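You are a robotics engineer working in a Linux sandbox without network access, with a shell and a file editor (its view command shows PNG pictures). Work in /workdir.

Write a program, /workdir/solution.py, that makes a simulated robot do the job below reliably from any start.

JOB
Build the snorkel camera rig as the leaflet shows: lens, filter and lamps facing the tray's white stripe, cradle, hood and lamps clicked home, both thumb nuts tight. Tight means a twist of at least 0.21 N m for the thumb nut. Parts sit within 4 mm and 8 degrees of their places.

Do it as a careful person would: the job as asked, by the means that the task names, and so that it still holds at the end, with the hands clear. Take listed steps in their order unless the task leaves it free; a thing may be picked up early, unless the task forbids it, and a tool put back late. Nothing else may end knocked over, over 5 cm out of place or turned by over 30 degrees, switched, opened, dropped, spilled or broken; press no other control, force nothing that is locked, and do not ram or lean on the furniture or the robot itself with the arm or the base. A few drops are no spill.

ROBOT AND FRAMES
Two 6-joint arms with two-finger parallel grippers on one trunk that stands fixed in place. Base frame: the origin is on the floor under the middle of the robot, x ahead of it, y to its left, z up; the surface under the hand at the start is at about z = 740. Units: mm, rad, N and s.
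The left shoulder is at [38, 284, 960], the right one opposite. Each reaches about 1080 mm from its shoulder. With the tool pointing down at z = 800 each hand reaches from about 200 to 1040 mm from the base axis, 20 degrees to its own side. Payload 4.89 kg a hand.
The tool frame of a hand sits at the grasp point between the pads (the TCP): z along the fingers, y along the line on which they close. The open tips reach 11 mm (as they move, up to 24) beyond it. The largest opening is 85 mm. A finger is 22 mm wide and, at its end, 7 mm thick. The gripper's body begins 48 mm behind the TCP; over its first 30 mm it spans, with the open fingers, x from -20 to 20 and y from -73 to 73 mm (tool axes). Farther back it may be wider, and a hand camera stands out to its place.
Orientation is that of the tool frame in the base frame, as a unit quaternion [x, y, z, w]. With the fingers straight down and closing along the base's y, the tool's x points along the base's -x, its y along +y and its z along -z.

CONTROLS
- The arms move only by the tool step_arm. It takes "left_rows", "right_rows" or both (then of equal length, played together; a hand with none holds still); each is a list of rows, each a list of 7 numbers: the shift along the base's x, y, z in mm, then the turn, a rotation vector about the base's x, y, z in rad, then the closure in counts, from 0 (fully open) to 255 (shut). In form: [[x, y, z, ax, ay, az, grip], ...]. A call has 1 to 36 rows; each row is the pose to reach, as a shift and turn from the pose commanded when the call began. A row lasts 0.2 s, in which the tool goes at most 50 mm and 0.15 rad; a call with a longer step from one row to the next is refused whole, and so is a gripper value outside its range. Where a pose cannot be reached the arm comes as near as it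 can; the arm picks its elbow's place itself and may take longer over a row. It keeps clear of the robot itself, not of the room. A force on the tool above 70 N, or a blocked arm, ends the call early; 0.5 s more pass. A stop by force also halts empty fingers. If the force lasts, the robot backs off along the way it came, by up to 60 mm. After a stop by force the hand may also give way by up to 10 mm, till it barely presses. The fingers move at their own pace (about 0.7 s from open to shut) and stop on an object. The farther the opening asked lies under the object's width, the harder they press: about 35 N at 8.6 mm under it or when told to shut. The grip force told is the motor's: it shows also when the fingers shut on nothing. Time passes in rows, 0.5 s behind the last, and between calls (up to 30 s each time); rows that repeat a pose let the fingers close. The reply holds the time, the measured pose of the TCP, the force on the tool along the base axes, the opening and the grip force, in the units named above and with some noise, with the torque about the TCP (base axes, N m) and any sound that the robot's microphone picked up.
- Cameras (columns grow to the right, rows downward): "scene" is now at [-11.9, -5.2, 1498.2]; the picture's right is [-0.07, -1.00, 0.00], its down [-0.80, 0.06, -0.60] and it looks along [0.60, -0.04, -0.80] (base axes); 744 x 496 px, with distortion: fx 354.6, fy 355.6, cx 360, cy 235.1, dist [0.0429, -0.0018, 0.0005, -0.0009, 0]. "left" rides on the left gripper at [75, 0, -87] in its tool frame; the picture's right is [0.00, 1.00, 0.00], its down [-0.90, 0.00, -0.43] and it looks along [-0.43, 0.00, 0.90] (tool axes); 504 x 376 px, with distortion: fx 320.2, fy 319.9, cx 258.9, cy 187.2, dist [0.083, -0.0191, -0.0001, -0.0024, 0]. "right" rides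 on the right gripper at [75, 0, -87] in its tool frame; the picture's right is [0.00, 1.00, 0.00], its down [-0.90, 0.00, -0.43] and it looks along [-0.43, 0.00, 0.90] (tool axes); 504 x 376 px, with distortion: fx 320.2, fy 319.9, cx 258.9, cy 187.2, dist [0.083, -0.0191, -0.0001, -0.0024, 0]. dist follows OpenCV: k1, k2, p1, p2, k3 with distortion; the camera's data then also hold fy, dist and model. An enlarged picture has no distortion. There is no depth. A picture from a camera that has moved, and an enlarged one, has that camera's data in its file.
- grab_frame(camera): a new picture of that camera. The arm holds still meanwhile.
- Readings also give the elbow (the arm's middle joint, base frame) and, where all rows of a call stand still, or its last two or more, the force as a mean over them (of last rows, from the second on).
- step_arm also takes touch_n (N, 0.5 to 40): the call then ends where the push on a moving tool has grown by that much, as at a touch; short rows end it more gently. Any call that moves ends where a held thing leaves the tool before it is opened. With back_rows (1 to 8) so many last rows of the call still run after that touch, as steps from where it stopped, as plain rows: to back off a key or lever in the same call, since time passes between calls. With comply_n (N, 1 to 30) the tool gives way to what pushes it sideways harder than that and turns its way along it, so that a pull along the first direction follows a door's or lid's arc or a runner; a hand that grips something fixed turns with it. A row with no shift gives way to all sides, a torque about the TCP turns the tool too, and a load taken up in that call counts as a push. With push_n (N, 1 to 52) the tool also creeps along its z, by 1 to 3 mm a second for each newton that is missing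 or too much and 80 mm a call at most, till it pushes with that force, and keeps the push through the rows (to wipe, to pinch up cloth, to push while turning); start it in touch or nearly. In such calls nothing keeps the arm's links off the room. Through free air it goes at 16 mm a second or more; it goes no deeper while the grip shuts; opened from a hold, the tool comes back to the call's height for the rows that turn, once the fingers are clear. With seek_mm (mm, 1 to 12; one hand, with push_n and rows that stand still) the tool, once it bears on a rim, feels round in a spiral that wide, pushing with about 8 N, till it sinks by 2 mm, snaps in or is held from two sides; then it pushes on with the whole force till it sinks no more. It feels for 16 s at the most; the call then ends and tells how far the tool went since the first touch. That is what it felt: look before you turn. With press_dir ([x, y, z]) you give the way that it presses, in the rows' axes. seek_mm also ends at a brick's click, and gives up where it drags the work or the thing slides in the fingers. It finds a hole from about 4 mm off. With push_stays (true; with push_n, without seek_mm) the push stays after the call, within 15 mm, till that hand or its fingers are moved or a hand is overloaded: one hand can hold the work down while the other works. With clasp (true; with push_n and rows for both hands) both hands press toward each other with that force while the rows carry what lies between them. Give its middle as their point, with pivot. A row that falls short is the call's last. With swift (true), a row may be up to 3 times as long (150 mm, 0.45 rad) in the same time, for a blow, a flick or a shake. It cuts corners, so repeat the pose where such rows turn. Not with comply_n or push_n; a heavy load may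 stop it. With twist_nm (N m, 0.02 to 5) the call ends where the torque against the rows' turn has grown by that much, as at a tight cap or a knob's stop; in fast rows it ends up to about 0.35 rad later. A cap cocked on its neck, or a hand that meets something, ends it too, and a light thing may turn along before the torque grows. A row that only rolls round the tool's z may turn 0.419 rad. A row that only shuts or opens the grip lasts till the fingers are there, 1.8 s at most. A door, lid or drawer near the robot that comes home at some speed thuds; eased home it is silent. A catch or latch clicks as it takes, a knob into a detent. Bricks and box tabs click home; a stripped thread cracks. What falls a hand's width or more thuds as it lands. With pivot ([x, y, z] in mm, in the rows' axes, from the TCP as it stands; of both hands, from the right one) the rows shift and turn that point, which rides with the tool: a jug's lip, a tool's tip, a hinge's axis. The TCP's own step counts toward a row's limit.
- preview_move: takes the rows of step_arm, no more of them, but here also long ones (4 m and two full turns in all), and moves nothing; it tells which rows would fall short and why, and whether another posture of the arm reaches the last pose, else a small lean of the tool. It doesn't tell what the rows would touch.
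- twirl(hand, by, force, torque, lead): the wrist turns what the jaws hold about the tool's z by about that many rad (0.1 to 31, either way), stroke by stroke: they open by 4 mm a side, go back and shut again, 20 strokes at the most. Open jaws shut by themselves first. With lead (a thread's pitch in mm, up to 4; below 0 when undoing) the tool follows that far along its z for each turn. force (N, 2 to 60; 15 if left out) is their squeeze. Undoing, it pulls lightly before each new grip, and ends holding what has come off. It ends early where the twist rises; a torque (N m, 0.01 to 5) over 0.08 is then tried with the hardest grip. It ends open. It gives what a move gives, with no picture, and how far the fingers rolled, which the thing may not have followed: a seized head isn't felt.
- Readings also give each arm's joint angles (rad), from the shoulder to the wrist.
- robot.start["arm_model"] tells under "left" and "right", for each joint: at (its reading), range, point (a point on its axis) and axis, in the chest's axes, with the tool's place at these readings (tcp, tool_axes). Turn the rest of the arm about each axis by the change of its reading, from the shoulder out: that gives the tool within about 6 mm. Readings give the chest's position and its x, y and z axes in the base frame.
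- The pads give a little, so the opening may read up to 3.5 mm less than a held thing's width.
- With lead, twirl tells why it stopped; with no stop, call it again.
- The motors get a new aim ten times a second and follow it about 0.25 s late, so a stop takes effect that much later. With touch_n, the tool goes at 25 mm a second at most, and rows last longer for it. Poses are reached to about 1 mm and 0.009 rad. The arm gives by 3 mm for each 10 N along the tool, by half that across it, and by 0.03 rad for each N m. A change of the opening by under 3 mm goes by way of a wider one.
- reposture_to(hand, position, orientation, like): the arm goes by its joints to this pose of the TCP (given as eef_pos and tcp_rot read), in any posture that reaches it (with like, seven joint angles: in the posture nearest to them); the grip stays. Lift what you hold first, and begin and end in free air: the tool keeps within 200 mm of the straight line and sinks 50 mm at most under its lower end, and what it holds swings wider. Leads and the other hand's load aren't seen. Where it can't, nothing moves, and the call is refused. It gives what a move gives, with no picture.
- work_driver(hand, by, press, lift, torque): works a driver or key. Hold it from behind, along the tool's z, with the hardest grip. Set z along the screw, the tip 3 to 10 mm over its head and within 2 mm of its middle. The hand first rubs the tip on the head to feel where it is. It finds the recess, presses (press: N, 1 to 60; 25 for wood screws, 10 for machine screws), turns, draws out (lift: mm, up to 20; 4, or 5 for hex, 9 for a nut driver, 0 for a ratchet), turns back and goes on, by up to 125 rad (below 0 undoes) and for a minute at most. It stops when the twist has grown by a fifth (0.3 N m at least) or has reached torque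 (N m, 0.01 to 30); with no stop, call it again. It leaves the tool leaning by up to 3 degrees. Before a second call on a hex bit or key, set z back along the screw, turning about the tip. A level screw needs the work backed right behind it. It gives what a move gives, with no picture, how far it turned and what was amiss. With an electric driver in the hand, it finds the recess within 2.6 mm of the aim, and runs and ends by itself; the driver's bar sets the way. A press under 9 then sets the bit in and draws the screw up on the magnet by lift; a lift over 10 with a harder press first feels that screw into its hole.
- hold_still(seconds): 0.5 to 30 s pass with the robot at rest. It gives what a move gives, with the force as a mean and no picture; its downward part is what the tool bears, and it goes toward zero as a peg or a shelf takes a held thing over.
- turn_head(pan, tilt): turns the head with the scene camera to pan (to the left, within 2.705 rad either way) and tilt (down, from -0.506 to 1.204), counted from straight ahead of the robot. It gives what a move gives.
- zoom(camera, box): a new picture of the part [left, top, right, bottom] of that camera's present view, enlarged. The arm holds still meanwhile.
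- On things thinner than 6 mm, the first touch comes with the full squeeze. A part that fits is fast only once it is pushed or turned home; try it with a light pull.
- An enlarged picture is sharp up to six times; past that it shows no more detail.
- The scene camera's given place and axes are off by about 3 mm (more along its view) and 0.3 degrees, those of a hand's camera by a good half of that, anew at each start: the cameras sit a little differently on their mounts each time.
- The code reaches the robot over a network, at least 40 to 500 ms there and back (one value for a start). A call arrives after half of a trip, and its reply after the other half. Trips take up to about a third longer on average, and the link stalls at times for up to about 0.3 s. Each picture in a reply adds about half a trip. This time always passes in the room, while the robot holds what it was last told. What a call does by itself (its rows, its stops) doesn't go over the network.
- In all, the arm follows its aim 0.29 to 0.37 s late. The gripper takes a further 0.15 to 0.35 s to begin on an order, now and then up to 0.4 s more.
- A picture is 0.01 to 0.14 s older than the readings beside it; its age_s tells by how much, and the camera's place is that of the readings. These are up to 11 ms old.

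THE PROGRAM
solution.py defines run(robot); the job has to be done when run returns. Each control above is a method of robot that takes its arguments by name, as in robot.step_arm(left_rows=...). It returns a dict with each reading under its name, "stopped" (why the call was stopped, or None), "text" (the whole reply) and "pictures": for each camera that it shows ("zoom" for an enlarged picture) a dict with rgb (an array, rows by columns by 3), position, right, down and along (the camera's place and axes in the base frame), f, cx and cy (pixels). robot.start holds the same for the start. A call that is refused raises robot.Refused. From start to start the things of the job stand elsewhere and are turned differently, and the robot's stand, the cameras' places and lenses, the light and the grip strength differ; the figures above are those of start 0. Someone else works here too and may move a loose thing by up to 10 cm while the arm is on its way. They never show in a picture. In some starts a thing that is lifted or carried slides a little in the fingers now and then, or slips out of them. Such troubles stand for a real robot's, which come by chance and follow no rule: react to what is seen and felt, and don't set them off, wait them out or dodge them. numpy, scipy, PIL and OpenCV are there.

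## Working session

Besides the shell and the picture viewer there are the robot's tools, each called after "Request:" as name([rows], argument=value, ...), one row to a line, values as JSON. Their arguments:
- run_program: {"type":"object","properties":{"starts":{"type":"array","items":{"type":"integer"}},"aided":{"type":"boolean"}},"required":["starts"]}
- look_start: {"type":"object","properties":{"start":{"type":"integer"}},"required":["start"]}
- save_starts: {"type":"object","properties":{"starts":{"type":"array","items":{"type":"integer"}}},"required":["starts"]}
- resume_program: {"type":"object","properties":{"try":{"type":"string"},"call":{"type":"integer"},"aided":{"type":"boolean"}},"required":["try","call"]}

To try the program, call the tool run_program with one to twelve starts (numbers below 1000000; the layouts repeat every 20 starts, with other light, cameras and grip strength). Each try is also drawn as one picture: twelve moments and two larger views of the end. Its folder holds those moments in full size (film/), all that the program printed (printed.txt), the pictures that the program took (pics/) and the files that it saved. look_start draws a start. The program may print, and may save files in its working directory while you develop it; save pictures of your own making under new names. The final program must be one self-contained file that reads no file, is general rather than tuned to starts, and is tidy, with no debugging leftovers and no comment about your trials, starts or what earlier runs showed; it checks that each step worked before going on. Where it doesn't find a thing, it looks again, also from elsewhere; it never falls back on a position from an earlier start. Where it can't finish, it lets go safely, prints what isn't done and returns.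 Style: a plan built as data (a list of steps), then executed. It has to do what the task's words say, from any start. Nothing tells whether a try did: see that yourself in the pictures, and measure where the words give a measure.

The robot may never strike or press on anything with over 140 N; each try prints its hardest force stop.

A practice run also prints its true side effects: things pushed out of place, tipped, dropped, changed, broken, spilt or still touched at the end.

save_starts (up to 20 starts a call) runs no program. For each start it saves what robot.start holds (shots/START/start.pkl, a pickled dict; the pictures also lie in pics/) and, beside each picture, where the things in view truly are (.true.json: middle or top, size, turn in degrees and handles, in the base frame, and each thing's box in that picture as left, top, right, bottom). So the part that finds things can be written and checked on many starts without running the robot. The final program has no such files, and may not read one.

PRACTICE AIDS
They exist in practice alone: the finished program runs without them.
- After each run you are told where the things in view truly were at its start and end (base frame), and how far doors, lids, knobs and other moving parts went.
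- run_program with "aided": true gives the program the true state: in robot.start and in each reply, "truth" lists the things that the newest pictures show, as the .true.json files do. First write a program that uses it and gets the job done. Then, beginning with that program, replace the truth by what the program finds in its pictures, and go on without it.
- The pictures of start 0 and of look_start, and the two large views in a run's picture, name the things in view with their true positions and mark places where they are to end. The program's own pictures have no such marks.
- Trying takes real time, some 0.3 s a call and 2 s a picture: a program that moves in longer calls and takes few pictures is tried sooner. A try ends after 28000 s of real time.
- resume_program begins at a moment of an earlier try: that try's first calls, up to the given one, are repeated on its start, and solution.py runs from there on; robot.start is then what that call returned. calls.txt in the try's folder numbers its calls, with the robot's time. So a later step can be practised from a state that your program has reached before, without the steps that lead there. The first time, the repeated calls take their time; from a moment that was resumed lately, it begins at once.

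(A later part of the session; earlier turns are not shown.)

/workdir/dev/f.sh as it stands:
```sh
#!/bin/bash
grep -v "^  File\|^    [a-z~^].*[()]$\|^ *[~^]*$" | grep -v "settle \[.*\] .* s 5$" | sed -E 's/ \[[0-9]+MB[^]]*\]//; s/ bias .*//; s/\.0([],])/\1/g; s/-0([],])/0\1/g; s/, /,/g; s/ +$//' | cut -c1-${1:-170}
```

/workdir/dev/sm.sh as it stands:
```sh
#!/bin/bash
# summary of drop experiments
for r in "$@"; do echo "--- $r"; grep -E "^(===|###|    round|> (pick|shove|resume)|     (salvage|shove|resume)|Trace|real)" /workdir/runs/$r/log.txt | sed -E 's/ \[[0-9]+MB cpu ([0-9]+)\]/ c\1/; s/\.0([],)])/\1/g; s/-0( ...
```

Request:
run_program(starts=[11,18,5,9,3,4,10,17], aided=true)

```text
start 11: the program ran to its end; ended at 1836 s after 673 calls; force stops 0; side effects: none; picture: runs/030_start11/film.png
truly, at the start (base frame, mm): camera tray middle [579.0, -53.0, 822.0], turned -76.0 degrees; snorkel camera middle [735.0, 77.0, 761.0], turned 76.0 degrees; anti-fog insert middle [735.0, 239.0, 766.0], turned -65.0 degrees; dive filter middle [700.0, 223.0, 775.0], turned -65.0 degrees; bridge bar middle [823.0, -138.0, 745.0], turned 83.0 degrees; trim weight middle [567.0, -305.0, 746.0], turned -38.0 degrees; hand grip middle [904.0, -279.0, 776.0], turned -60.0 degrees; foam float middle [788.0, -366.0, 754.0], turned -70.0 degrees; trim weight middle [717.0, -192.0, 746.0], turned -47.0 degrees; hand grip middle [756.0, -7.0, 776.0], turned 177.0 degrees; foam float middle [545.0, -418.0, 754.0], turned 168.0 degrees; housing cradle middle [541.0, 380.0, 752.0], turned 117.0 degrees; housing hood middle [538.0, 172.0, 771.0], turned -103.0 degrees; thumb nut middle [684.0, -471.0, 747.0], turned -40.0 degrees; dive lamp middle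 [761.0, -506.0, 761.0], turned 42.0 degrees; thumb nut middle [691.0, -317.0, 747.0], turned -109.0 degrees
truly, at the end (base frame, mm): camera tray middle [579.0, -53.0, 822.0], turned -76.0 degrees; snorkel camera middle [577.0, -47.0, 785.0], turned -76.0 degrees; anti-fog insert middle [586.0, -84.0, 784.0], turned -76.0 degrees; dive filter middle [551.0, -54.0, 799.0], turned -76.0 degrees; bridge bar middle [579.0, -53.0, 843.0], turned -76.0 degrees; trim weight middle [550.0, 61.0, 760.0], turned -31.0 degrees; hand grip middle [550.0, 61.0, 802.0], turned -36.0 degrees; foam float middle [607.0, -168.0, 862.0], turned -55.0 degrees; trim weight middle [606.0, -168.0, 760.0], turned 1.0 degrees; hand grip middle [607.0, -168.0, 802.0], turned 23.0 degrees; foam float middle [551.0, 62.0, 862.0], turned -95.0 degrees; housing cradle middle [579.0, -53.0, 766.0], turned -76.0 degrees; housing hood middle [575.0, -54.0, 795.0], turned -76.0 degrees; thumb nut middle [619.0, -211.0, 747.0], turned -17.0 degrees; dive lamp middle [761.0, -506.0, 761.0], turned 42.0 degrees; thumb nut middle [607.0, -168.0, 883.0], turned -118.0 degrees
cradle: the cradle is no longer in the left hand
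weight: the weight has moved
grip: the grip is no longer in the left hand
bar: the bar is no longer in the right hand
bar: the bar is no longer in the left hand
float: the float is no longer in the right hand
float: the float is no longer in the left hand
nut: the nut is no longer in the right hand
nut: the nut is not where it was
nut: the nut has moved
nut: the nut is not where it was
nut: the nut is not where it was
nut: the nut has moved
nut: the nut is not where it was
FAILED nut Stuck('found no way to mount the nut')

start 18: the program ran to its end; ended at 2564 s after 878 calls; force stops 0; side effects: none; picture: runs/030_start18/film.png
truly, at the start (base frame, mm): camera tray middle [487.0, 15.0, 822.0], turned 145.0 degrees; snorkel camera middle [746.0, 248.0, 761.0], turned 97.0 degrees; anti-fog insert middle [608.0, 292.0, 766.0], turned -78.0 degrees; dive filter middle [571.0, 284.0, 775.0], turned -78.0 degrees; bridge bar middle [682.0, 69.0, 745.0], turned 94.0 degrees; trim weight middle [687.0, -387.0, 746.0], turned -122.0 degrees; hand grip middle [808.0, -335.0, 776.0], turned -137.0 degrees; foam float middle [634.0, -194.0, 754.0], turned 148.0 degrees; trim weight middle [463.0, -386.0, 746.0], turned -70.0 degrees; hand grip middle [697.0, -309.0, 776.0], turned 113.0 degrees; foam float middle [472.0, -261.0, 754.0], turned -38.0 degrees; housing cradle middle [853.0, 266.0, 752.0], turned -76.0 degrees; housing hood middle [592.0, 422.0, 771.0], turned 88.0 degrees; thumb nut middle [628.0, -275.0, 747.0], turned 92.0 degrees; dive lamp middle [622.0, -511.0, 761.0], turned 108.0 degrees; thumb nut middle [530.0, -156.0, 747.0], turned 24.0 degrees
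truly, at the end (base frame, mm): camera tray middle [486.0, 14.0, 822.0], turned 146.0 degrees; snorkel camera middle [491.0, 10.0, 785.0], turned 146.0 degrees; anti-fog insert middle [459.0, 31.0, 784.0], turned 146.0 degrees; dive filter middle [507.0, 31.0, 799.0], turned 145.0 degrees; bridge bar middle [487.0, 13.0, 843.0], turned 145.0 degrees; trim weight middle [584.0, -53.0, 760.0], turned -104.0 degrees; hand grip middle [389.0, 81.0, 802.0], turned -32.0 degrees; foam float middle [583.0, -52.0, 862.0], turned 99.0 degrees; trim weight middle [389.0, 80.0, 760.0], turned -120.0 degrees; hand grip middle [584.0, -53.0, 802.0], turned 137.0 degrees; foam float middle [389.0, 80.0, 862.0], turned -29.0 degrees; housing cradle middle [486.0, 14.0, 766.0], turned 146.0 degrees; housing hood middle [488.0, 17.0, 795.0], turned 146.0 degrees; thumb nut middle [389.0, 80.0, 883.0], turned 106.0 degrees; dive lamp middle [390.0, 82.0, 917.0], turned 146.0 degrees; thumb nut middle [584.0, -53.0, 883.0], turned -103.0 degrees
grip: the grip is no longer in the right hand
bar: the bar is no longer in the left hand
float: the float is no longer in the right hand
nut: the nut is no longer in the right hand
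nut: the nut is no longer in the right hand
nut: the nut slides over the thread this way up
lamp: the lamp is no longer in the right hand
lamp: the lamp is no longer in the left hand

start 5: the program ran to its end; ended at 1085 s after 465 calls; force stops 0; side effects: none; picture: runs/030_start5/film.png
truly, at the start (base frame, mm): camera tray middle [589.0, -29.0, 822.0], turned 165.0 degrees; snorkel camera middle [836.0, 155.0, 761.0], turned 130.0 degrees; anti-fog insert middle [742.0, 268.0, 766.0], turned -120.0 degrees; dive filter middle [709.0, 287.0, 775.0], turned -120.0 degrees; bridge bar middle [800.0, -98.0, 745.0], turned 93.0 degrees; trim weight middle [705.0, -547.0, 746.0], turned 7.0 degrees; hand grip middle [772.0, -499.0, 776.0], turned -30.0 degrees; foam float middle [892.0, -270.0, 754.0], turned -169.0 degrees; trim weight middle [910.0, -402.0, 746.0], turned 129.0 degrees; hand grip middle [657.0, -158.0, 776.0], turned -7.0 degrees; foam float middle [790.0, -314.0, 754.0], turned 119.0 degrees; housing cradle middle [552.0, 142.0, 752.0], turned 134.0 degrees; housing hood middle [598.0, 389.0, 771.0], turned -42.0 degrees; thumb nut middle [727.0, -211.0, 747.0], turned 70.0 degrees; dive lamp middle [571.0, -236.0, 761.0], turned 120.0 degrees; thumb nut middle [660.0, -290.0, 747.0], turned 93.0 degrees
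truly, at the end (base frame, mm): camera tray middle [588.0, -29.0, 822.0], turned 165.0 degrees; snorkel camera middle [596.0, -31.0, 785.0], turned 165.0 degrees; anti-fog insert middle [557.0, -20.0, 784.0], turned 164.0 degrees; dive filter middle [601.0, -5.0, 799.0], turned 165.0 degrees; bridge bar middle [588.0, -29.0, 843.0], turned -16.0 degrees; trim weight middle [703.0, -60.0, 760.0], turned -112.0 degrees; hand grip middle [702.0, -60.0, 802.0], turned 3.0 degrees; foam float middle [892.0, -270.0, 754.0], turned -169.0 degrees; trim weight middle [475.0, 2.0, 760.0], turned 10.0 degrees; hand grip middle [475.0, 3.0, 802.0], turned 91.0 degrees; foam float middle [790.0, -314.0, 754.0], turned 119.0 degrees; housing cradle middle [588.0, -29.0, 766.0], turned 164.0 degrees; housing hood middle [589.0, -25.0, 795.0], turned 165.0 degrees; thumb nut middle [743.0, -243.0, 747.0], turned 122.0 degrees; dive lamp middle [571.0, -236.0, 761.0], turned 120.0 degrees; thumb nut middle [660.0, -290.0, 747.0], turned 93.0 degrees
weight: the weight is no longer in the right hand
weight: the weight is no longer in the right hand
grip: the grip is no longer in the right hand
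bar: the bar is no longer in the right hand

start 9: the program ran to its end; ended at 1302 s after 559 calls; force stops 0; side effects: none; picture: runs/030_start9/film.png
truly, at the start (base frame, mm): camera tray middle [487.0, 13.0, 822.0], turned 68.0 degrees; snorkel camera middle [685.0, 259.0, 761.0], turned 112.0 degrees; anti-fog insert middle [772.0, 377.0, 766.0], turned -75.0 degrees; dive filter middle [735.0, 367.0, 775.0], turned -75.0 degrees; bridge bar middle [732.0, -16.0, 745.0], turned -89.0 degrees; trim weight middle [664.0, -54.0, 746.0], turned 107.0 degrees; hand grip middle [776.0, -208.0, 776.0], turned -162.0 degrees; foam float middle [646.0, 42.0, 754.0], turned -102.0 degrees; trim weight middle [541.0, -337.0, 746.0], turned 59.0 degrees; hand grip middle [726.0, -292.0, 776.0], turned -59.0 degrees; foam float middle [511.0, -208.0, 754.0], turned -14.0 degrees; housing cradle middle [644.0, 142.0, 752.0], turned 8.0 degrees; housing hood middle [428.0, 322.0, 771.0], turned 97.0 degrees; thumb nut middle [850.0, -352.0, 747.0], turned -72.0 degrees; dive lamp middle [640.0, -139.0, 761.0], turned 20.0 degrees; thumb nut middle [661.0, -454.0, 747.0], turned -75.0 degrees
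truly, at the end (base frame, mm): camera tray middle [567.0, 191.0, 822.0], turned 148.0 degrees; snorkel camera middle [573.0, 187.0, 785.0], turned 148.0 degrees; anti-fog insert middle [540.0, 209.0, 784.0], turned 148.0 degrees; dive filter middle [586.0, 211.0, 799.0], turned 148.0 degrees; bridge bar middle [567.0, 191.0, 843.0], turned -32.0 degrees; trim weight middle [667.0, 129.0, 760.0], turned -38.0 degrees; hand grip middle [467.0, 255.0, 802.0], turned 32.0 degrees; foam float middle [646.0, 42.0, 754.0], turned -102.0 degrees; trim weight middle [467.0, 255.0, 760.0], turned -17.0 degrees; hand grip middle [668.0, 129.0, 802.0], turned -24.0 degrees; foam float middle [511.0, -208.0, 754.0], turned -14.0 degrees; housing cradle middle [567.0, 191.0, 766.0], turned 148.0 degrees; housing hood middle [569.0, 195.0, 795.0], turned 148.0 degrees; thumb nut middle [850.0, -352.0, 747.0], turned -72.0 degrees; dive lamp middle [640.0, -139.0, 761.0], turned 20.0 degrees; thumb nut middle [661.0, -454.0, 747.0], turned -75.0 degrees
weight: the weight is no longer in the right hand
grip: the grip is no longer in the right hand
grip: the grip is no longer in the right hand
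bar: the bar is no longer in the right hand
bar: the left hand can't put the bar there

start 3: the program ran to its end; ended at 819 s after 371 calls; force stops 0; side effects: none; picture: runs/030_start3/film.png
truly, at the start (base frame, mm): camera tray middle [651.0, -140.0, 822.0], turned 10.0 degrees; snorkel camera middle [705.0, 13.0, 761.0], turned -88.0 degrees; anti-fog insert middle [738.0, 220.0, 766.0], turned -67.0 degrees; dive filter middle [703.0, 205.0, 775.0], turned -67.0 degrees; bridge bar middle [430.0, 24.0, 745.0], turned -96.0 degrees; trim weight middle [653.0, -341.0, 746.0], turned -87.0 degrees; hand grip middle [587.0, -317.0, 776.0], turned -112.0 degrees; foam float middle [811.0, -364.0, 754.0], turned 137.0 degrees; trim weight middle [727.0, -410.0, 746.0], turned 172.0 degrees; hand grip middle [837.0, -439.0, 776.0], turned 103.0 degrees; foam float middle [777.0, 8.0, 754.0], turned 170.0 degrees; housing cradle middle [531.0, -10.0, 752.0], turned -154.0 degrees; housing hood middle [453.0, 347.0, 771.0], turned 169.0 degrees; thumb nut middle [686.0, -261.0, 747.0], turned 34.0 degrees; dive lamp middle [594.0, -414.0, 761.0], turned 97.0 degrees; thumb nut middle [417.0, -340.0, 747.0], turned 5.0 degrees
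truly, at the end (base frame, mm): camera tray middle [651.0, -140.0, 822.0], turned 10.0 degrees; snorkel camera middle [645.0, -141.0, 785.0], turned 10.0 degrees; anti-fog insert middle [683.0, -134.0, 784.0], turned -170.0 degrees; dive filter middle [650.0, -167.0, 799.0], turned 10.0 degrees; bridge bar middle [430.0, 24.0, 745.0], turned -96.0 degrees; trim weight middle [653.0, -341.0, 746.0], turned -87.0 degrees; hand grip middle [587.0, -317.0, 776.0], turned -112.0 degrees; foam float middle [811.0, -364.0, 754.0], turned 137.0 degrees; trim weight middle [727.0, -410.0, 746.0], turned 172.0 degrees; hand grip middle [837.0, -439.0, 776.0], turned 103.0 degrees; foam float middle [777.0, 8.0, 754.0], turned 170.0 degrees; housing cradle middle [651.0, -140.0, 766.0], turned 10.0 degrees; housing hood middle [652.0, -143.0, 795.0], turned 10.0 degrees; thumb nut middle [686.0, -261.0, 747.0], turned 34.0 degrees; dive lamp middle [594.0, -414.0, 761.0], turned 97.0 degrees; thumb nut middle [417.0, -340.0, 747.0], turned 5.0 degrees
cradle: the cradle is no longer in the left hand
camera: the camera is no longer in the right hand
insert: the insert is no longer in the left hand
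hood: the hood has moved
hood: the hood is no longer in the left hand
filter: the filter is no longer in the left hand
FAILED filter Stuck('found no way to mount the filter')

start 4: the program ran to its end; ended at 164 s after 55 calls; force stops 0; side effects: none; picture: runs/030_start4/film.png
truly, at the start (base frame, mm): camera tray middle [719.0, 60.0, 822.0], turned -90.0 degrees; snorkel camera middle [977.0, 338.0, 761.0], turned -91.0 degrees; anti-fog insert middle [903.0, 365.0, 766.0], turned -84.0 degrees; dive filter middle [865.0, 362.0, 775.0], turned -84.0 degrees; bridge bar middle [828.0, -22.0, 745.0], turned -85.0 degrees; trim weight middle [703.0, -147.0, 746.0], turned 121.0 degrees; hand grip middle [894.0, 77.0, 776.0], turned 91.0 degrees; foam float middle [616.0, -24.0, 754.0], turned 74.0 degrees; trim weight middle [806.0, -327.0, 746.0], turned 72.0 degrees; hand grip middle [569.0, -129.0, 776.0], turned -64.0 degrees; foam float middle [676.0, -282.0, 754.0], turned 138.0 degrees; housing cradle middle [758.0, 316.0, 752.0], turned -103.0 degrees; housing hood middle [655.0, 460.0, 771.0], turned -156.0 degrees; thumb nut middle [878.0, -372.0, 747.0], turned 106.0 degrees; dive lamp middle [652.0, -365.0, 761.0], turned 175.0 degrees; thumb nut middle [596.0, -214.0, 747.0], turned -154.0 degrees
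truly, at the end (base frame, mm): camera tray middle [719.0, 60.0, 822.0], turned -90.0 degrees; snorkel camera middle [977.0, 338.0, 761.0], turned -91.0 degrees; anti-fog insert middle [903.0, 365.0, 766.0], turned -84.0 degrees; dive filter middle [865.0, 362.0, 775.0], turned -84.0 degrees; bridge bar middle [828.0, -22.0, 745.0], turned -85.0 degrees; trim weight middle [703.0, -147.0, 746.0], turned 121.0 degrees; hand grip middle [894.0, 77.0, 776.0], turned 91.0 degrees; foam float middle [616.0, -24.0, 754.0], turned 74.0 degrees; trim weight middle [806.0, -327.0, 746.0], turned 72.0 degrees; hand grip middle [569.0, -129.0, 776.0], turned -64.0 degrees; foam float middle [676.0, -282.0, 754.0], turned 138.0 degrees; housing cradle middle [719.0, 60.0, 766.0], turned -90.0 degrees; housing hood middle [655.0, 460.0, 771.0], turned -156.0 degrees; thumb nut middle [878.0, -372.0, 747.0], turned 106.0 degrees; dive lamp middle [652.0, -365.0, 761.0], turned 175.0 degrees; thumb nut middle [596.0, -214.0, 747.0], turned -154.0 degrees
cradle: the cradle is no longer in the left hand
FAILED cradle Stuck('found no way to mount the cradle')

start 10: the program ran to its end; ended at 1122 s after 472 calls; force stops 0; side effects: none; picture: runs/030_start10/film.png
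truly, at the start (base frame, mm): camera tray middle [554.0, 37.0, 822.0], turned -4.0 degrees; snorkel camera middle [828.0, 375.0, 761.0], turned -92.0 degrees; anti-fog insert middle [717.0, 288.0, 766.0], turned -88.0 degrees; dive filter middle [679.0, 287.0, 775.0], turned -88.0 degrees; bridge bar middle [735.0, -177.0, 745.0], turned 83.0 degrees; trim weight middle [993.0, -242.0, 746.0], turned 43.0 degrees; hand grip middle [457.0, -377.0, 776.0], turned 32.0 degrees; foam float middle [590.0, -389.0, 754.0], turned 33.0 degrees; trim weight middle [497.0, -506.0, 746.0], turned -24.0 degrees; hand grip middle [613.0, -72.0, 776.0], turned 91.0 degrees; foam float middle [986.0, -330.0, 754.0], turned 98.0 degrees; housing cradle middle [534.0, 156.0, 752.0], turned -165.0 degrees; housing hood middle [522.0, 313.0, 771.0], turned 100.0 degrees; thumb nut middle [558.0, -113.0, 747.0], turned 81.0 degrees; dive lamp middle [774.0, -482.0, 761.0], turned 16.0 degrees; thumb nut middle [585.0, -172.0, 747.0], turned 119.0 degrees
truly, at the end (base frame, mm): camera tray middle [554.0, 37.0, 822.0], turned -4.0 degrees; snorkel camera middle [547.0, 37.0, 785.0], turned -3.0 degrees; anti-fog insert middle [586.0, 35.0, 784.0], turned -4.0 degrees; dive filter middle [544.0, 11.0, 799.0], turned 176.0 degrees; bridge bar middle [735.0, -177.0, 745.0], turned 83.0 degrees; trim weight middle [993.0, -242.0, 746.0], turned 43.0 degrees; hand grip middle [457.0, -377.0, 776.0], turned 32.0 degrees; foam float middle [590.0, -389.0, 754.0], turned 33.0 degrees; trim weight middle [497.0, -506.0, 746.0], turned -24.0 degrees; hand grip middle [613.0, -72.0, 776.0], turned 91.0 degrees; foam float middle [986.0, -330.0, 754.0], turned 98.0 degrees; housing cradle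 middle [554.0, 37.0, 766.0], turned -3.0 degrees; housing hood middle [553.0, 34.0, 795.0], turned -4.0 degrees; thumb nut middle [557.0, -114.0, 747.0], turned 82.0 degrees; dive lamp middle [774.0, -482.0, 761.0], turned 16.0 degrees; thumb nut middle [585.0, -172.0, 747.0], turned 119.0 degrees
cradle: the cradle is no longer in the right hand
camera: the camera is no longer in the left hand
insert: the insert is no longer in the left hand
hood: the hood has moved
hood: the hood is no longer in the left hand
hood: the left hand can't put the hood there
filter: the filter is no longer in the left hand

start 17: the program ran to its end; ended at 820 s after 377 calls; force stops 0; side effects: none; picture: runs/030_start17/film.png
truly, at the start (base frame, mm): camera tray middle [625.0, 79.0, 822.0], turned 82.0 degrees; snorkel camera middle [758.0, 139.0, 761.0], turned -98.0 degrees; dive filter middle [795.0, 408.0, 775.0], turned -61.0 degrees; bridge bar middle [877.0, 96.0, 745.0], turned -78.0 degrees; trim weight middle [602.0, -387.0, 746.0], turned 144.0 degrees; hand grip middle [773.0, -18.0, 776.0], turned -45.0 degrees; foam float middle [783.0, -317.0, 754.0], turned 89.0 degrees; trim weight middle [608.0, -267.0, 746.0], turned 100.0 degrees; hand grip middle [909.0, -219.0, 776.0], turned -14.0 degrees; foam float middle [834.0, -126.0, 754.0], turned 120.0 degrees; housing cradle middle [506.0, 324.0, 752.0], turned -98.0 degrees; housing hood middle [686.0, 296.0, 771.0], turned 106.0 degrees; thumb nut middle [757.0, -182.0, 747.0], turned -25.0 degrees; dive lamp middle [703.0, -331.0, 761.0], turned -132.0 degrees; thumb nut middle [771.0, -469.0, 747.0], turned 92.0 degrees; dive lamp middle [783.0, 254.0, 761.0], turned 158.0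 degrees
truly, at the end (base frame, mm): camera tray middle [665.0, 37.0, 822.0], turned 8.0 degrees; snorkel camera middle [660.0, 36.0, 785.0], turned 8.0 degrees; anti-fog insert middle [697.0, 43.0, 784.0], turned -172.0 degrees; dive filter middle [662.0, 10.0, 799.0], turned 9.0 degrees; bridge bar middle [877.0, 96.0, 745.0], turned -78.0 degrees; trim weight middle [602.0, -387.0, 746.0], turned 144.0 degrees; hand grip middle [773.0, -18.0, 776.0], turned -45.0 degrees; foam float middle [783.0, -317.0, 754.0], turned 89.0 degrees; trim weight middle [608.0, -267.0, 746.0], turned 100.0 degrees; hand grip middle [909.0, -219.0, 776.0], turned -14.0 degrees; foam float middle [834.0, -126.0, 754.0], turned 120.0 degrees; housing cradle middle [665.0, 37.0, 766.0], turned 8.0 degrees; housing hood middle [666.0, 34.0, 795.0], turned 9.0 degrees; thumb nut middle [757.0, -182.0, 747.0], turned -25.0 degrees; dive lamp middle [703.0, -331.0, 761.0], turned -132.0 degrees; thumb nut middle [771.0, -469.0, 747.0], turned 92.0 degrees
cradle: the cradle is no longer in the left hand
cradle: the tray is not where it was
camera: the camera is no longer in the left hand
insert: the insert is no longer in the left hand
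hood: the hood is no longer in the left hand
filter: the filter is no longer in the left hand
FAILED filter Stuck('found no way to mount the filter')
```

```bash
cd /workdir; for r in 4 17 3 10; do dev/sm.sh 030_start$r | grep -v "^### done\|^=== done\|^Trace\|^real" | cut -c1-170; done
```

```text
--- 030_start4
> pick cradle c36 left tilt 0 effort 1.6 w 39.6
=== drop cradle 25 [1.7,-0.1,110.1]
### cradle: the cradle is no longer in the left hand
    round [619,286,755] True [720.8,48.5,771.1] up [-0.31,0.68,-0.66] x [0.08,0.95,-0.31] UPSET [([719,60,766],-90,0)]
> resume cradle cradle c50
     resume False
     salvage False
> resume cradle cradle c51
     resume False
     salvage False
> shove cradle c52
     shove False
> resume cradle cradle c52
     resume False
     salvage False
> shove cradle c53
     shove False
=== FAILED cradle Stuck('found no way to mount the cradle')
--- 030_start17
> pick cradle c33 left tilt 0 effort 1.6 w 39.6
=== drop cradle 45 [1.2,-1.1,129.9]
### cradle: the cradle is no longer in the left hand
    round [567,63,755] True [624.7,78.8,766.4] up [0,0,1] x [0.14,0.99,0] UPSET [([625,79,767],82,0)]
> resume cradle cradle c48
> pick cradle c49 left tilt 0 effort 1.0 w 39.6
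### cradle: the tray is not where it was
    round [504,-148,752] True [500.4,-149.5,751.9] up [0,0,1] x [-0.71,0.71,0] home [([501,-149,752],135,0)]
> pick cradle c69 right tilt -0 effort 1.6 w 39.6
> pick camera c73 left tilt 0 effort 2.1 w 58.4
=== drop camera 4 [-7.3,-1,88.5]
### camera: the camera is no longer in the left hand
    round [742,3,755] True [660.3,35.5,786.2] up [0.02,0,1] x [0.99,0.15,0.02] UPSET [([666,37,822],8,0),([660,35,785],8,0)]
> resume camera camera c93
> pick camera c94 left tilt 0 effort 1.1 w 58.4
     resume True
> pick insert c95 left tilt 0 effort 2.7 w 31.2
=== drop insert 4 [34.2,2.1,100.4]
### insert: the insert is no longer in the left hand
    round [712,-75,760] True [712.6,-72.2,755.5] up [0,1,0] x [-0.97,-0.25,0] UPSET [([713,-72,755],15,90)]
> resume insert insert c111
     resume False
> pick insert c120 right tilt -0 effort 0.8 w 40.2
     salvage True
    round [590,-120,756] True [589,-119.9,755.5] up [0,-1,0] x [1,0,0] UPSET [([590,-120,755],0,90)]
> resume insert insert c129
     resume False
> pick insert c135 right tilt -30 effort 1.5 w 8.0
     salvage True
    round [500,-120,760] True [499,-119.6,760] up [0,0,1] x [0.71,0.71,0] home [([500,-120,760],45,0)]
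> pick insert c146 left tilt 0 effort 2.1 w 31.2
> pick hood c149 left tilt 0 effort 1.5 w 47.4
=== drop hood 25 [6.8,24.9,93.8]
### hood: the hood is no longer in the left hand
    round [660,258,771] True [660.5,259.7,770.8] up [0,0,1] x [0.62,-0.79,0] home [([661,260,771],-53,0)]
> pick hood c168 left tilt 0 effort 1.4 w 47.4
> pick filter c173 left tilt 0 effort 2.2 w 3.0
=== drop filter 45 [-7.2,-27.2,129.8]
### filter: the filter is no longer in the left hand
    round [661,10,769] True [660.3,7.9,799] up [0.06,0.13,0.99] x [-0.99,-0.15,0.06] UPSET [([662,10,799],9,0)]
> resume filter filter c189
     resume False
     salvage False
> resume filter filter c190
     resume False
     salvage False
> shove filter c192
     shove False
> resume filter filter c193
     resume False
     salvage False
> shove filter c195
     shove False
=== FAILED filter Stuck('found no way to mount the filter')
--- 030_start3
> pick cradle c34 left tilt 0 effort 1.7 w 39.6
=== drop cradle 25 [-13.2,21.7,84.8]
### cradle: the cradle is no longer in the left hand
    round [649,-120,753] True [633.6,-115.9,769.5] up [0,-0.15,0.99] x [0.98,0.19,0] UPSET [([633,-116,768],11,9)]
> resume cradle cradle c50
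     resume False
> pick cradle c54 right tilt 0 effort 1.5 w 39.6
     salvage True
    round [560,0,753] True [561.3,-0.2,753.2] up [0,0,1] x [0.71,0.7,0] home [([561,0,752],45,0)]
> pick cradle c66 right tilt -0 effort 1.3 w 39.6
> pick camera c70 right tilt 0 effort 1.7 w 58.4
=== drop camera 45 [17.5,39.2,85.9]
### camera: the camera is no longer in the right hand
    round [731,-25,756] True [685.8,-22.7,770.6] up [-1,0,0] x [0,0,-1] UPSET [([651,-140,822],10,0),([686,-23,769],34,90)]
> resume camera camera c86
     resume False
> pick camera c95 left tilt -30 effort 1.0 w 30.9
     salvage True
    round [560,210,763] True [560.6,209.5,762.6] up [0,0,1] x [0.01,1,0] home [([651,-140,822],10,0),([560,209,761],90,0)]
> pick camera c109 left tilt -0 effort 1.6 w 58.4
> pick insert c111 left tilt 0 effort 2.8 w 31.2
=== drop insert 45 [47.5,41.8,99]
### insert: the insert is no longer in the left hand
    round [672,23,756] True [670.9,24.6,756.8] up [0,1,0] x [0.98,0.17,0] UPSET [([671,25,755],10,90)]
> resume insert insert c128
     resume False
> pick insert c136 right tilt -30 effort 1.8 w 8.0
     salvage True
    round [650,30,761] True [650.7,29.7,761.3] up [0,0,1] x [-0.71,-0.7,0] home [([650,30,760],45,0)]
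> pick insert c147 left tilt 0 effort 2.3 w 31.2
> pick hood c151 right tilt 0 effort 1.8 w 47.4
### hood: the hood has moved
> pick hood c159 left tilt 0 effort 1.8 w 47.4
=== drop hood 12 [-1.4,12.2,95]
### hood: the hood is no longer in the left hand
    round [579,68,772] True [578.3,67.7,772.1] up [0,0,1] x [0.95,0.31,0] home [([578,68,771],18,0)]
> pick hood c178 right tilt 0 effort 1.3 w 47.4
> pick filter c182 left tilt 0 effort 2.3 w 3.0
=== drop filter 45 [-6.9,-26.4,128.3]
### filter: the filter is no longer in the left hand
    round [680,-175,770] True [651.7,-169.1,799.8] up [0.06,-0.09,0.99] x [0.98,0.18,0.06] UPSET [([650,-167,799],10,2)]
> resume filter filter c199
     resume False
     salvage False
> resume filter filter c201
     resume False
     salvage False
> shove filter c202
     shove False
> resume filter filter c202
     resume False
     salvage False
> shove filter c204
     shove False
=== FAILED filter Stuck('found no way to mount the filter')
--- 030_start10
> pick cradle c35 right tilt 0 effort 1.8 w 39.6
=== drop cradle 0 [0,-1.3,85]
### cradle: the cradle is no longer in the right hand
    round [399,45,756] True [554.5,38.2,767.5] up [0.01,0.01,1] x [1,-0.06,0.01] UPSET [([554,37,767],-3,0)]
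> resume cradle cradle c49
> pick cradle c49 left tilt 0 effort 0.9 w 39.6
     resume True
> pick camera c52 left tilt 0 effort 1.7 w 58.4
=== drop camera 0 [-7.5,-1,84.2]
### camera: the camera is no longer in the left hand
    round [400,37,756] True [547.5,37.1,787.2] up [0,-0.1,1] x [1,-0.08,0] UPSET [([554,37,822],-4,0),([547,38,785],-4,0)]
> resume camera camera c67
> pick camera c68 right tilt 0 effort 1.1 w 58.4
     resume True
> pick insert c69 left tilt 0 effort 2.6 w 31.2
=== drop insert 25 [42.5,25,98.6]
### insert: the insert is no longer in the left hand
    round [625,127,761] True [624.1,127,761.1] up [0,0,-1] x [-0.98,0.18,0] UPSET [([624,127,760],-11,180)]
> resume insert insert c86
     resume False
> pick insert c96 right tilt -30 effort 1.2 w 8.0
     salvage True
    round [470,-210,757] True [470.1,-209.8,756.6] up [0,-1,0] x [0.7,0.72,0] UPSET [([470,-210,755],-135,90)]
> resume insert insert c105
     resume False
> pick insert c112 right tilt -30 effort 1.5 w 8.0
     salvage True
    round [470,-210,761] True [467.8,-208.4,761.1] up [0,0,1] x [-0.71,-0.71,0] home [([467,-209,760],-136,0)]
> pick insert c122 left tilt -0 effort 2.0 w 31.2
> pick hood c125 left tilt 0 effort 1.5 w 47.4
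### hood: the hood has moved
> pick hood c135 left tilt 0 effort 1.5 w 47.4
=== drop hood 12 [-2.5,11.8,93.7]
### hood: the hood is no longer in the left hand
    round [613,228,756] True [598.2,214.8,768.4] up [0,1,0] x [0.98,-0.2,0] UPSET [([598,215,767],-11,90)]
> resume hood hood c152
     resume False
> pick hood c154 left tilt -30 effort 1.0 w 61.8
### hood: the left hand can't put the hood there
    round [590,180,768] True [592.5,184.1,767.8] up [0,0.61,-0.79] x [0.98,0.2,0] UPSET [([592,184,767],12,142)]
> resume hood hood c175
     resume False
> pick hood c179 left tilt -23 effort 2.7 w 54.6
     salvage True
    round [500,330,786] True [499.8,332.1,785.7] up [-1,0,0] x [0,0,-1] UPSET [([500,331,785],-62,90)]
> resume hood hood c190
     resume False
> pick hood c194 right tilt -30 effort 1.2 w 54.6
     salvage True
    round [440,-120,772] True [441.1,-119.7,771.9] up [0,0,1] x [-0.72,0.7,0] home [([441,-120,771],135,0)]
> pick hood c207 right tilt 0 effort 1.5 w 47.4
> pick filter c210 left tilt 0 effort 2.1 w 3.0
=== drop filter 12 [-6.8,-24.6,113.5]
### filter: the filter is no longer in the left hand
    round [585,-106,756] True [588.9,-103,749.4] up [-0.38,0.93,0] x [0.87,0.31,-0.38] UPSET [([589,-103,749],20,90)]
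> resume filter filter c227
     resume False
     salvage False
> resume filter filter c229
     resume False
     salvage False
> shove filter c230
     shove True
    round [596,-122,749] True [594.8,-109.5,742.6] up [0,1,0] x [0.87,0.48,0] UPSET [([594,-110,742],29,90)]
> resume filter filter c242
     resume False
> pick filter c244 right tilt 45 effort 3.1 w 39.0
     salvage True
    round [679,287,776] True [679,287.3,776.2] up [0,0,1] x [0.03,-1,0] home [([678,287,775],91,0)]
> pick filter c255 left tilt 0 effort 2.1 w 3.0
```

```bash
cd /workdir && sed -n '/^> resume cradle/,/^> survey/p' runs/030_start17/log.txt | dev/f.sh 170 | head -70; echo ......; sed -n '/^> resume cradle/,/resume True/p' runs/030_start10/log.txt | dev/f.sh 170 | head -40
```

```text
> resume cradle cradle
> pick cradle left tilt 0 effort 1.0 w 39.6
  56 143s l n18 [609.2,63.8,875.6] F [1,0,0] w 55.9
  57 144s l n5 [623.8,77.7,858.6] F [0,0,-1] w 55.9
> confirm left cradle
  58 look confirm
     settle ['cradle'] d [1.29,-0.52,0] [0,0,-0.006] share 0.73 s 1.0
  59 146s l n2 [623.9,78.5,857.5] F [0,0,-1] w 55.9
  60 148s l n6 [624.4,77.7,806.7] F [0,0,1] w 55.9  {'touch_n': 7}
> confirm left cradle
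  61 look confirm
     settle ['cradle'] d [0.48,-0.38,0] [0,0,0] share 0.70 s 1.0
  62 150s l n2 [624.5,77.4,787.8] F [0,0,0] w 55.9  {'touch_n': 7}
  63 151s l n1 [624.6,77.6,786.4] F [-1,-1,0] w 55.9
  64 153s l n1 [624.5,77.8,786.7] F [-3,0,0] w 39.9    {'heard': 'snap'}
  65 156s l n10 [624.5,77.8,786.7] F [-6,2,10] w 39.9 cradle@[-0.65,-1.46,14.46] {'push_n': 10}
  66 159s l n10 [624.5,77.8,786.7] F [-9,4,21] w 39.9 cradle@[-0.65,-1.46,14.46] {'push_n': 20}
  67 161s l n8 [624.5,77.8,786.7] F [-2,4,7] w 39.9 cradle@[-0.65,-1.46,14.46] {'touch_n': 4}
  68 163s l n5 [625.9,77.6,863.8] F [0,0,-9] w 39.9 cradle@[-0.66,-2.87,91.56]
> seat left cradle
  69 164s l n2 [622.8,78.7,857.8] F [1,0,-9] w 39.9 cradle@[0.01,0.35,85.56]
> measure_hold left
  70 look measure_hold
     settle ['cradle'] d [-0.25,0.41,0.02] [0.001,0.002,0.003] share 0.69 s 0.4
> aim left
  71 look aim
     settle ['tray'] d [0.01,1.25,-0.17] [0,0,-0.001] share 0.21 s 0.6
> measure_tray left
  72 168s l n10 [679.9,90.5,999.5] F [0,0,-9] w 39.9 cradle@[19.67,-54.8,227.58]
  73 look measure_tray
     settle ['tray'] d [4.02,4.31,0] [0,0,0.006] share 0.05 s 3.0
> locate left tray
  74 look locate
     settle ['tray'] d [3.55,5.48,0] [0,0,0.017] share 0.05 s 4.0
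### cradle: the tray is not where it was
> recover
> put_away left
> set_down left
  75 175s l n17 [499.1,-150.2,937.8] F [0,0,-1] w 39.9 cradle@[-243.24,91.74,166]   {'heard': 'pop,thud'}
  76 176s l n3 [498.8,-150.7,858.3] F [0,0,0] w 39.9 cradle@[-244.15,91.86,86.49]
> measure_hold left
  77 look measure_hold
     settle ['cradle'] d [0.09,0.59,-0.09] [0,0,0.005] share 0.71 s 0.4
  78 178s l n2 [500.9,-150.4,858.4] F [0,1,0] w 39.9 cradle@[-243.31,90.33,86.51]
  79 183s l n22 [502.3,-151.1,773] F [0,0,0] w 39.9 cradle@[-243.5,88.76,1.11] {'touch_n': 5} TOUCH
  80 185s l n1 [502,-150.1,773.2] F [1,0,0] w 48.0
  81 186s l n5 [502.8,-150.8,852.3] F [1,0,-1] w 48.0
> survey
......
> resume cradle cradle
> pick cradle left tilt 0 effort 0.9 w 39.6
  57 156s l n2 [375.8,-6.2,940] F [1,-1,0] w 56.5
  58 158s l n10 [554.9,38.6,940.5] F [-1,1,0] w 56.5
  59 160s l n3 [553,36.7,858.4] F [0,-1,0] w 56.5
> confirm left cradle
  60 look confirm
     settle ['cradle'] d [0.25,0.33,0] [0,0,0.01] share 0.64 s 1.0
  61 161s l n2 [553.1,36.7,859.7] F [0,-1,1] w 56.5
  62 164s l n6 [553,37.2,808.5] F [-1,-1,0] w 56.5  {'touch_n': 7}
> confirm left cradle
  63 look confirm
     settle ['cradle'] d [0.14,-0.08,0] [0,0,0.001] share 0.65 s 1.0
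  64 166s l n2 [554.1,36.3,788] F [0,-1,-1] w 56.5  {'touch_n': 7}
  65 167s l n1 [554.1,37.6,789.3] F [-1,-1,0] w 56.5
  66 170s l n1 [554.1,37.5,789.4] F [0,1,0] w 40.0
  67 172s l n10 [554.1,37.3,788.3] F [-2,2,10] w 40.0 cradle@[0.38,0.38,13.4] {'push_n': 10}  {'heard': 'snap'}
  68 174s l n1 [554,37.3,788.2] F [0,0,0] w 48.0
  69 176s l n4 [554.7,36.5,844.9] F [0,0,0] w 48.0
> is_seated left cradle
> measure_tray left
  70 180s l n13 [548.8,-20.9,1001.6] F [0,0,0] w 48.0
  71 look measure_tray
     settle ['tray'] d [-0.25,0.16,0] [0,0,0] share 0.70 s 3.0
     settle ['cradle'] d [0.13,0.04,-0.98] [0,0,0.012] share 0.55 s 1
     resume True
```

```bash
cd /workdir; ls; wc -l src/*.py
```

```text
dev
pics
runs
shots
solution.py
src
start0
   253 src/10_geometry.py
    67 src/20_parts.py
    38 src/21_gripper.py
    32 src/22_arm.py
   194 src/30_fit.py
   208 src/31_paint.py
   218 src/40_world.py
    91 src/41_grasps.py
   154 src/50_hand.py
   305 src/60_sight.py
   253 src/70_work.py
   190 src/75_build.py
    35 src/80_plan.py
  2038 total
```

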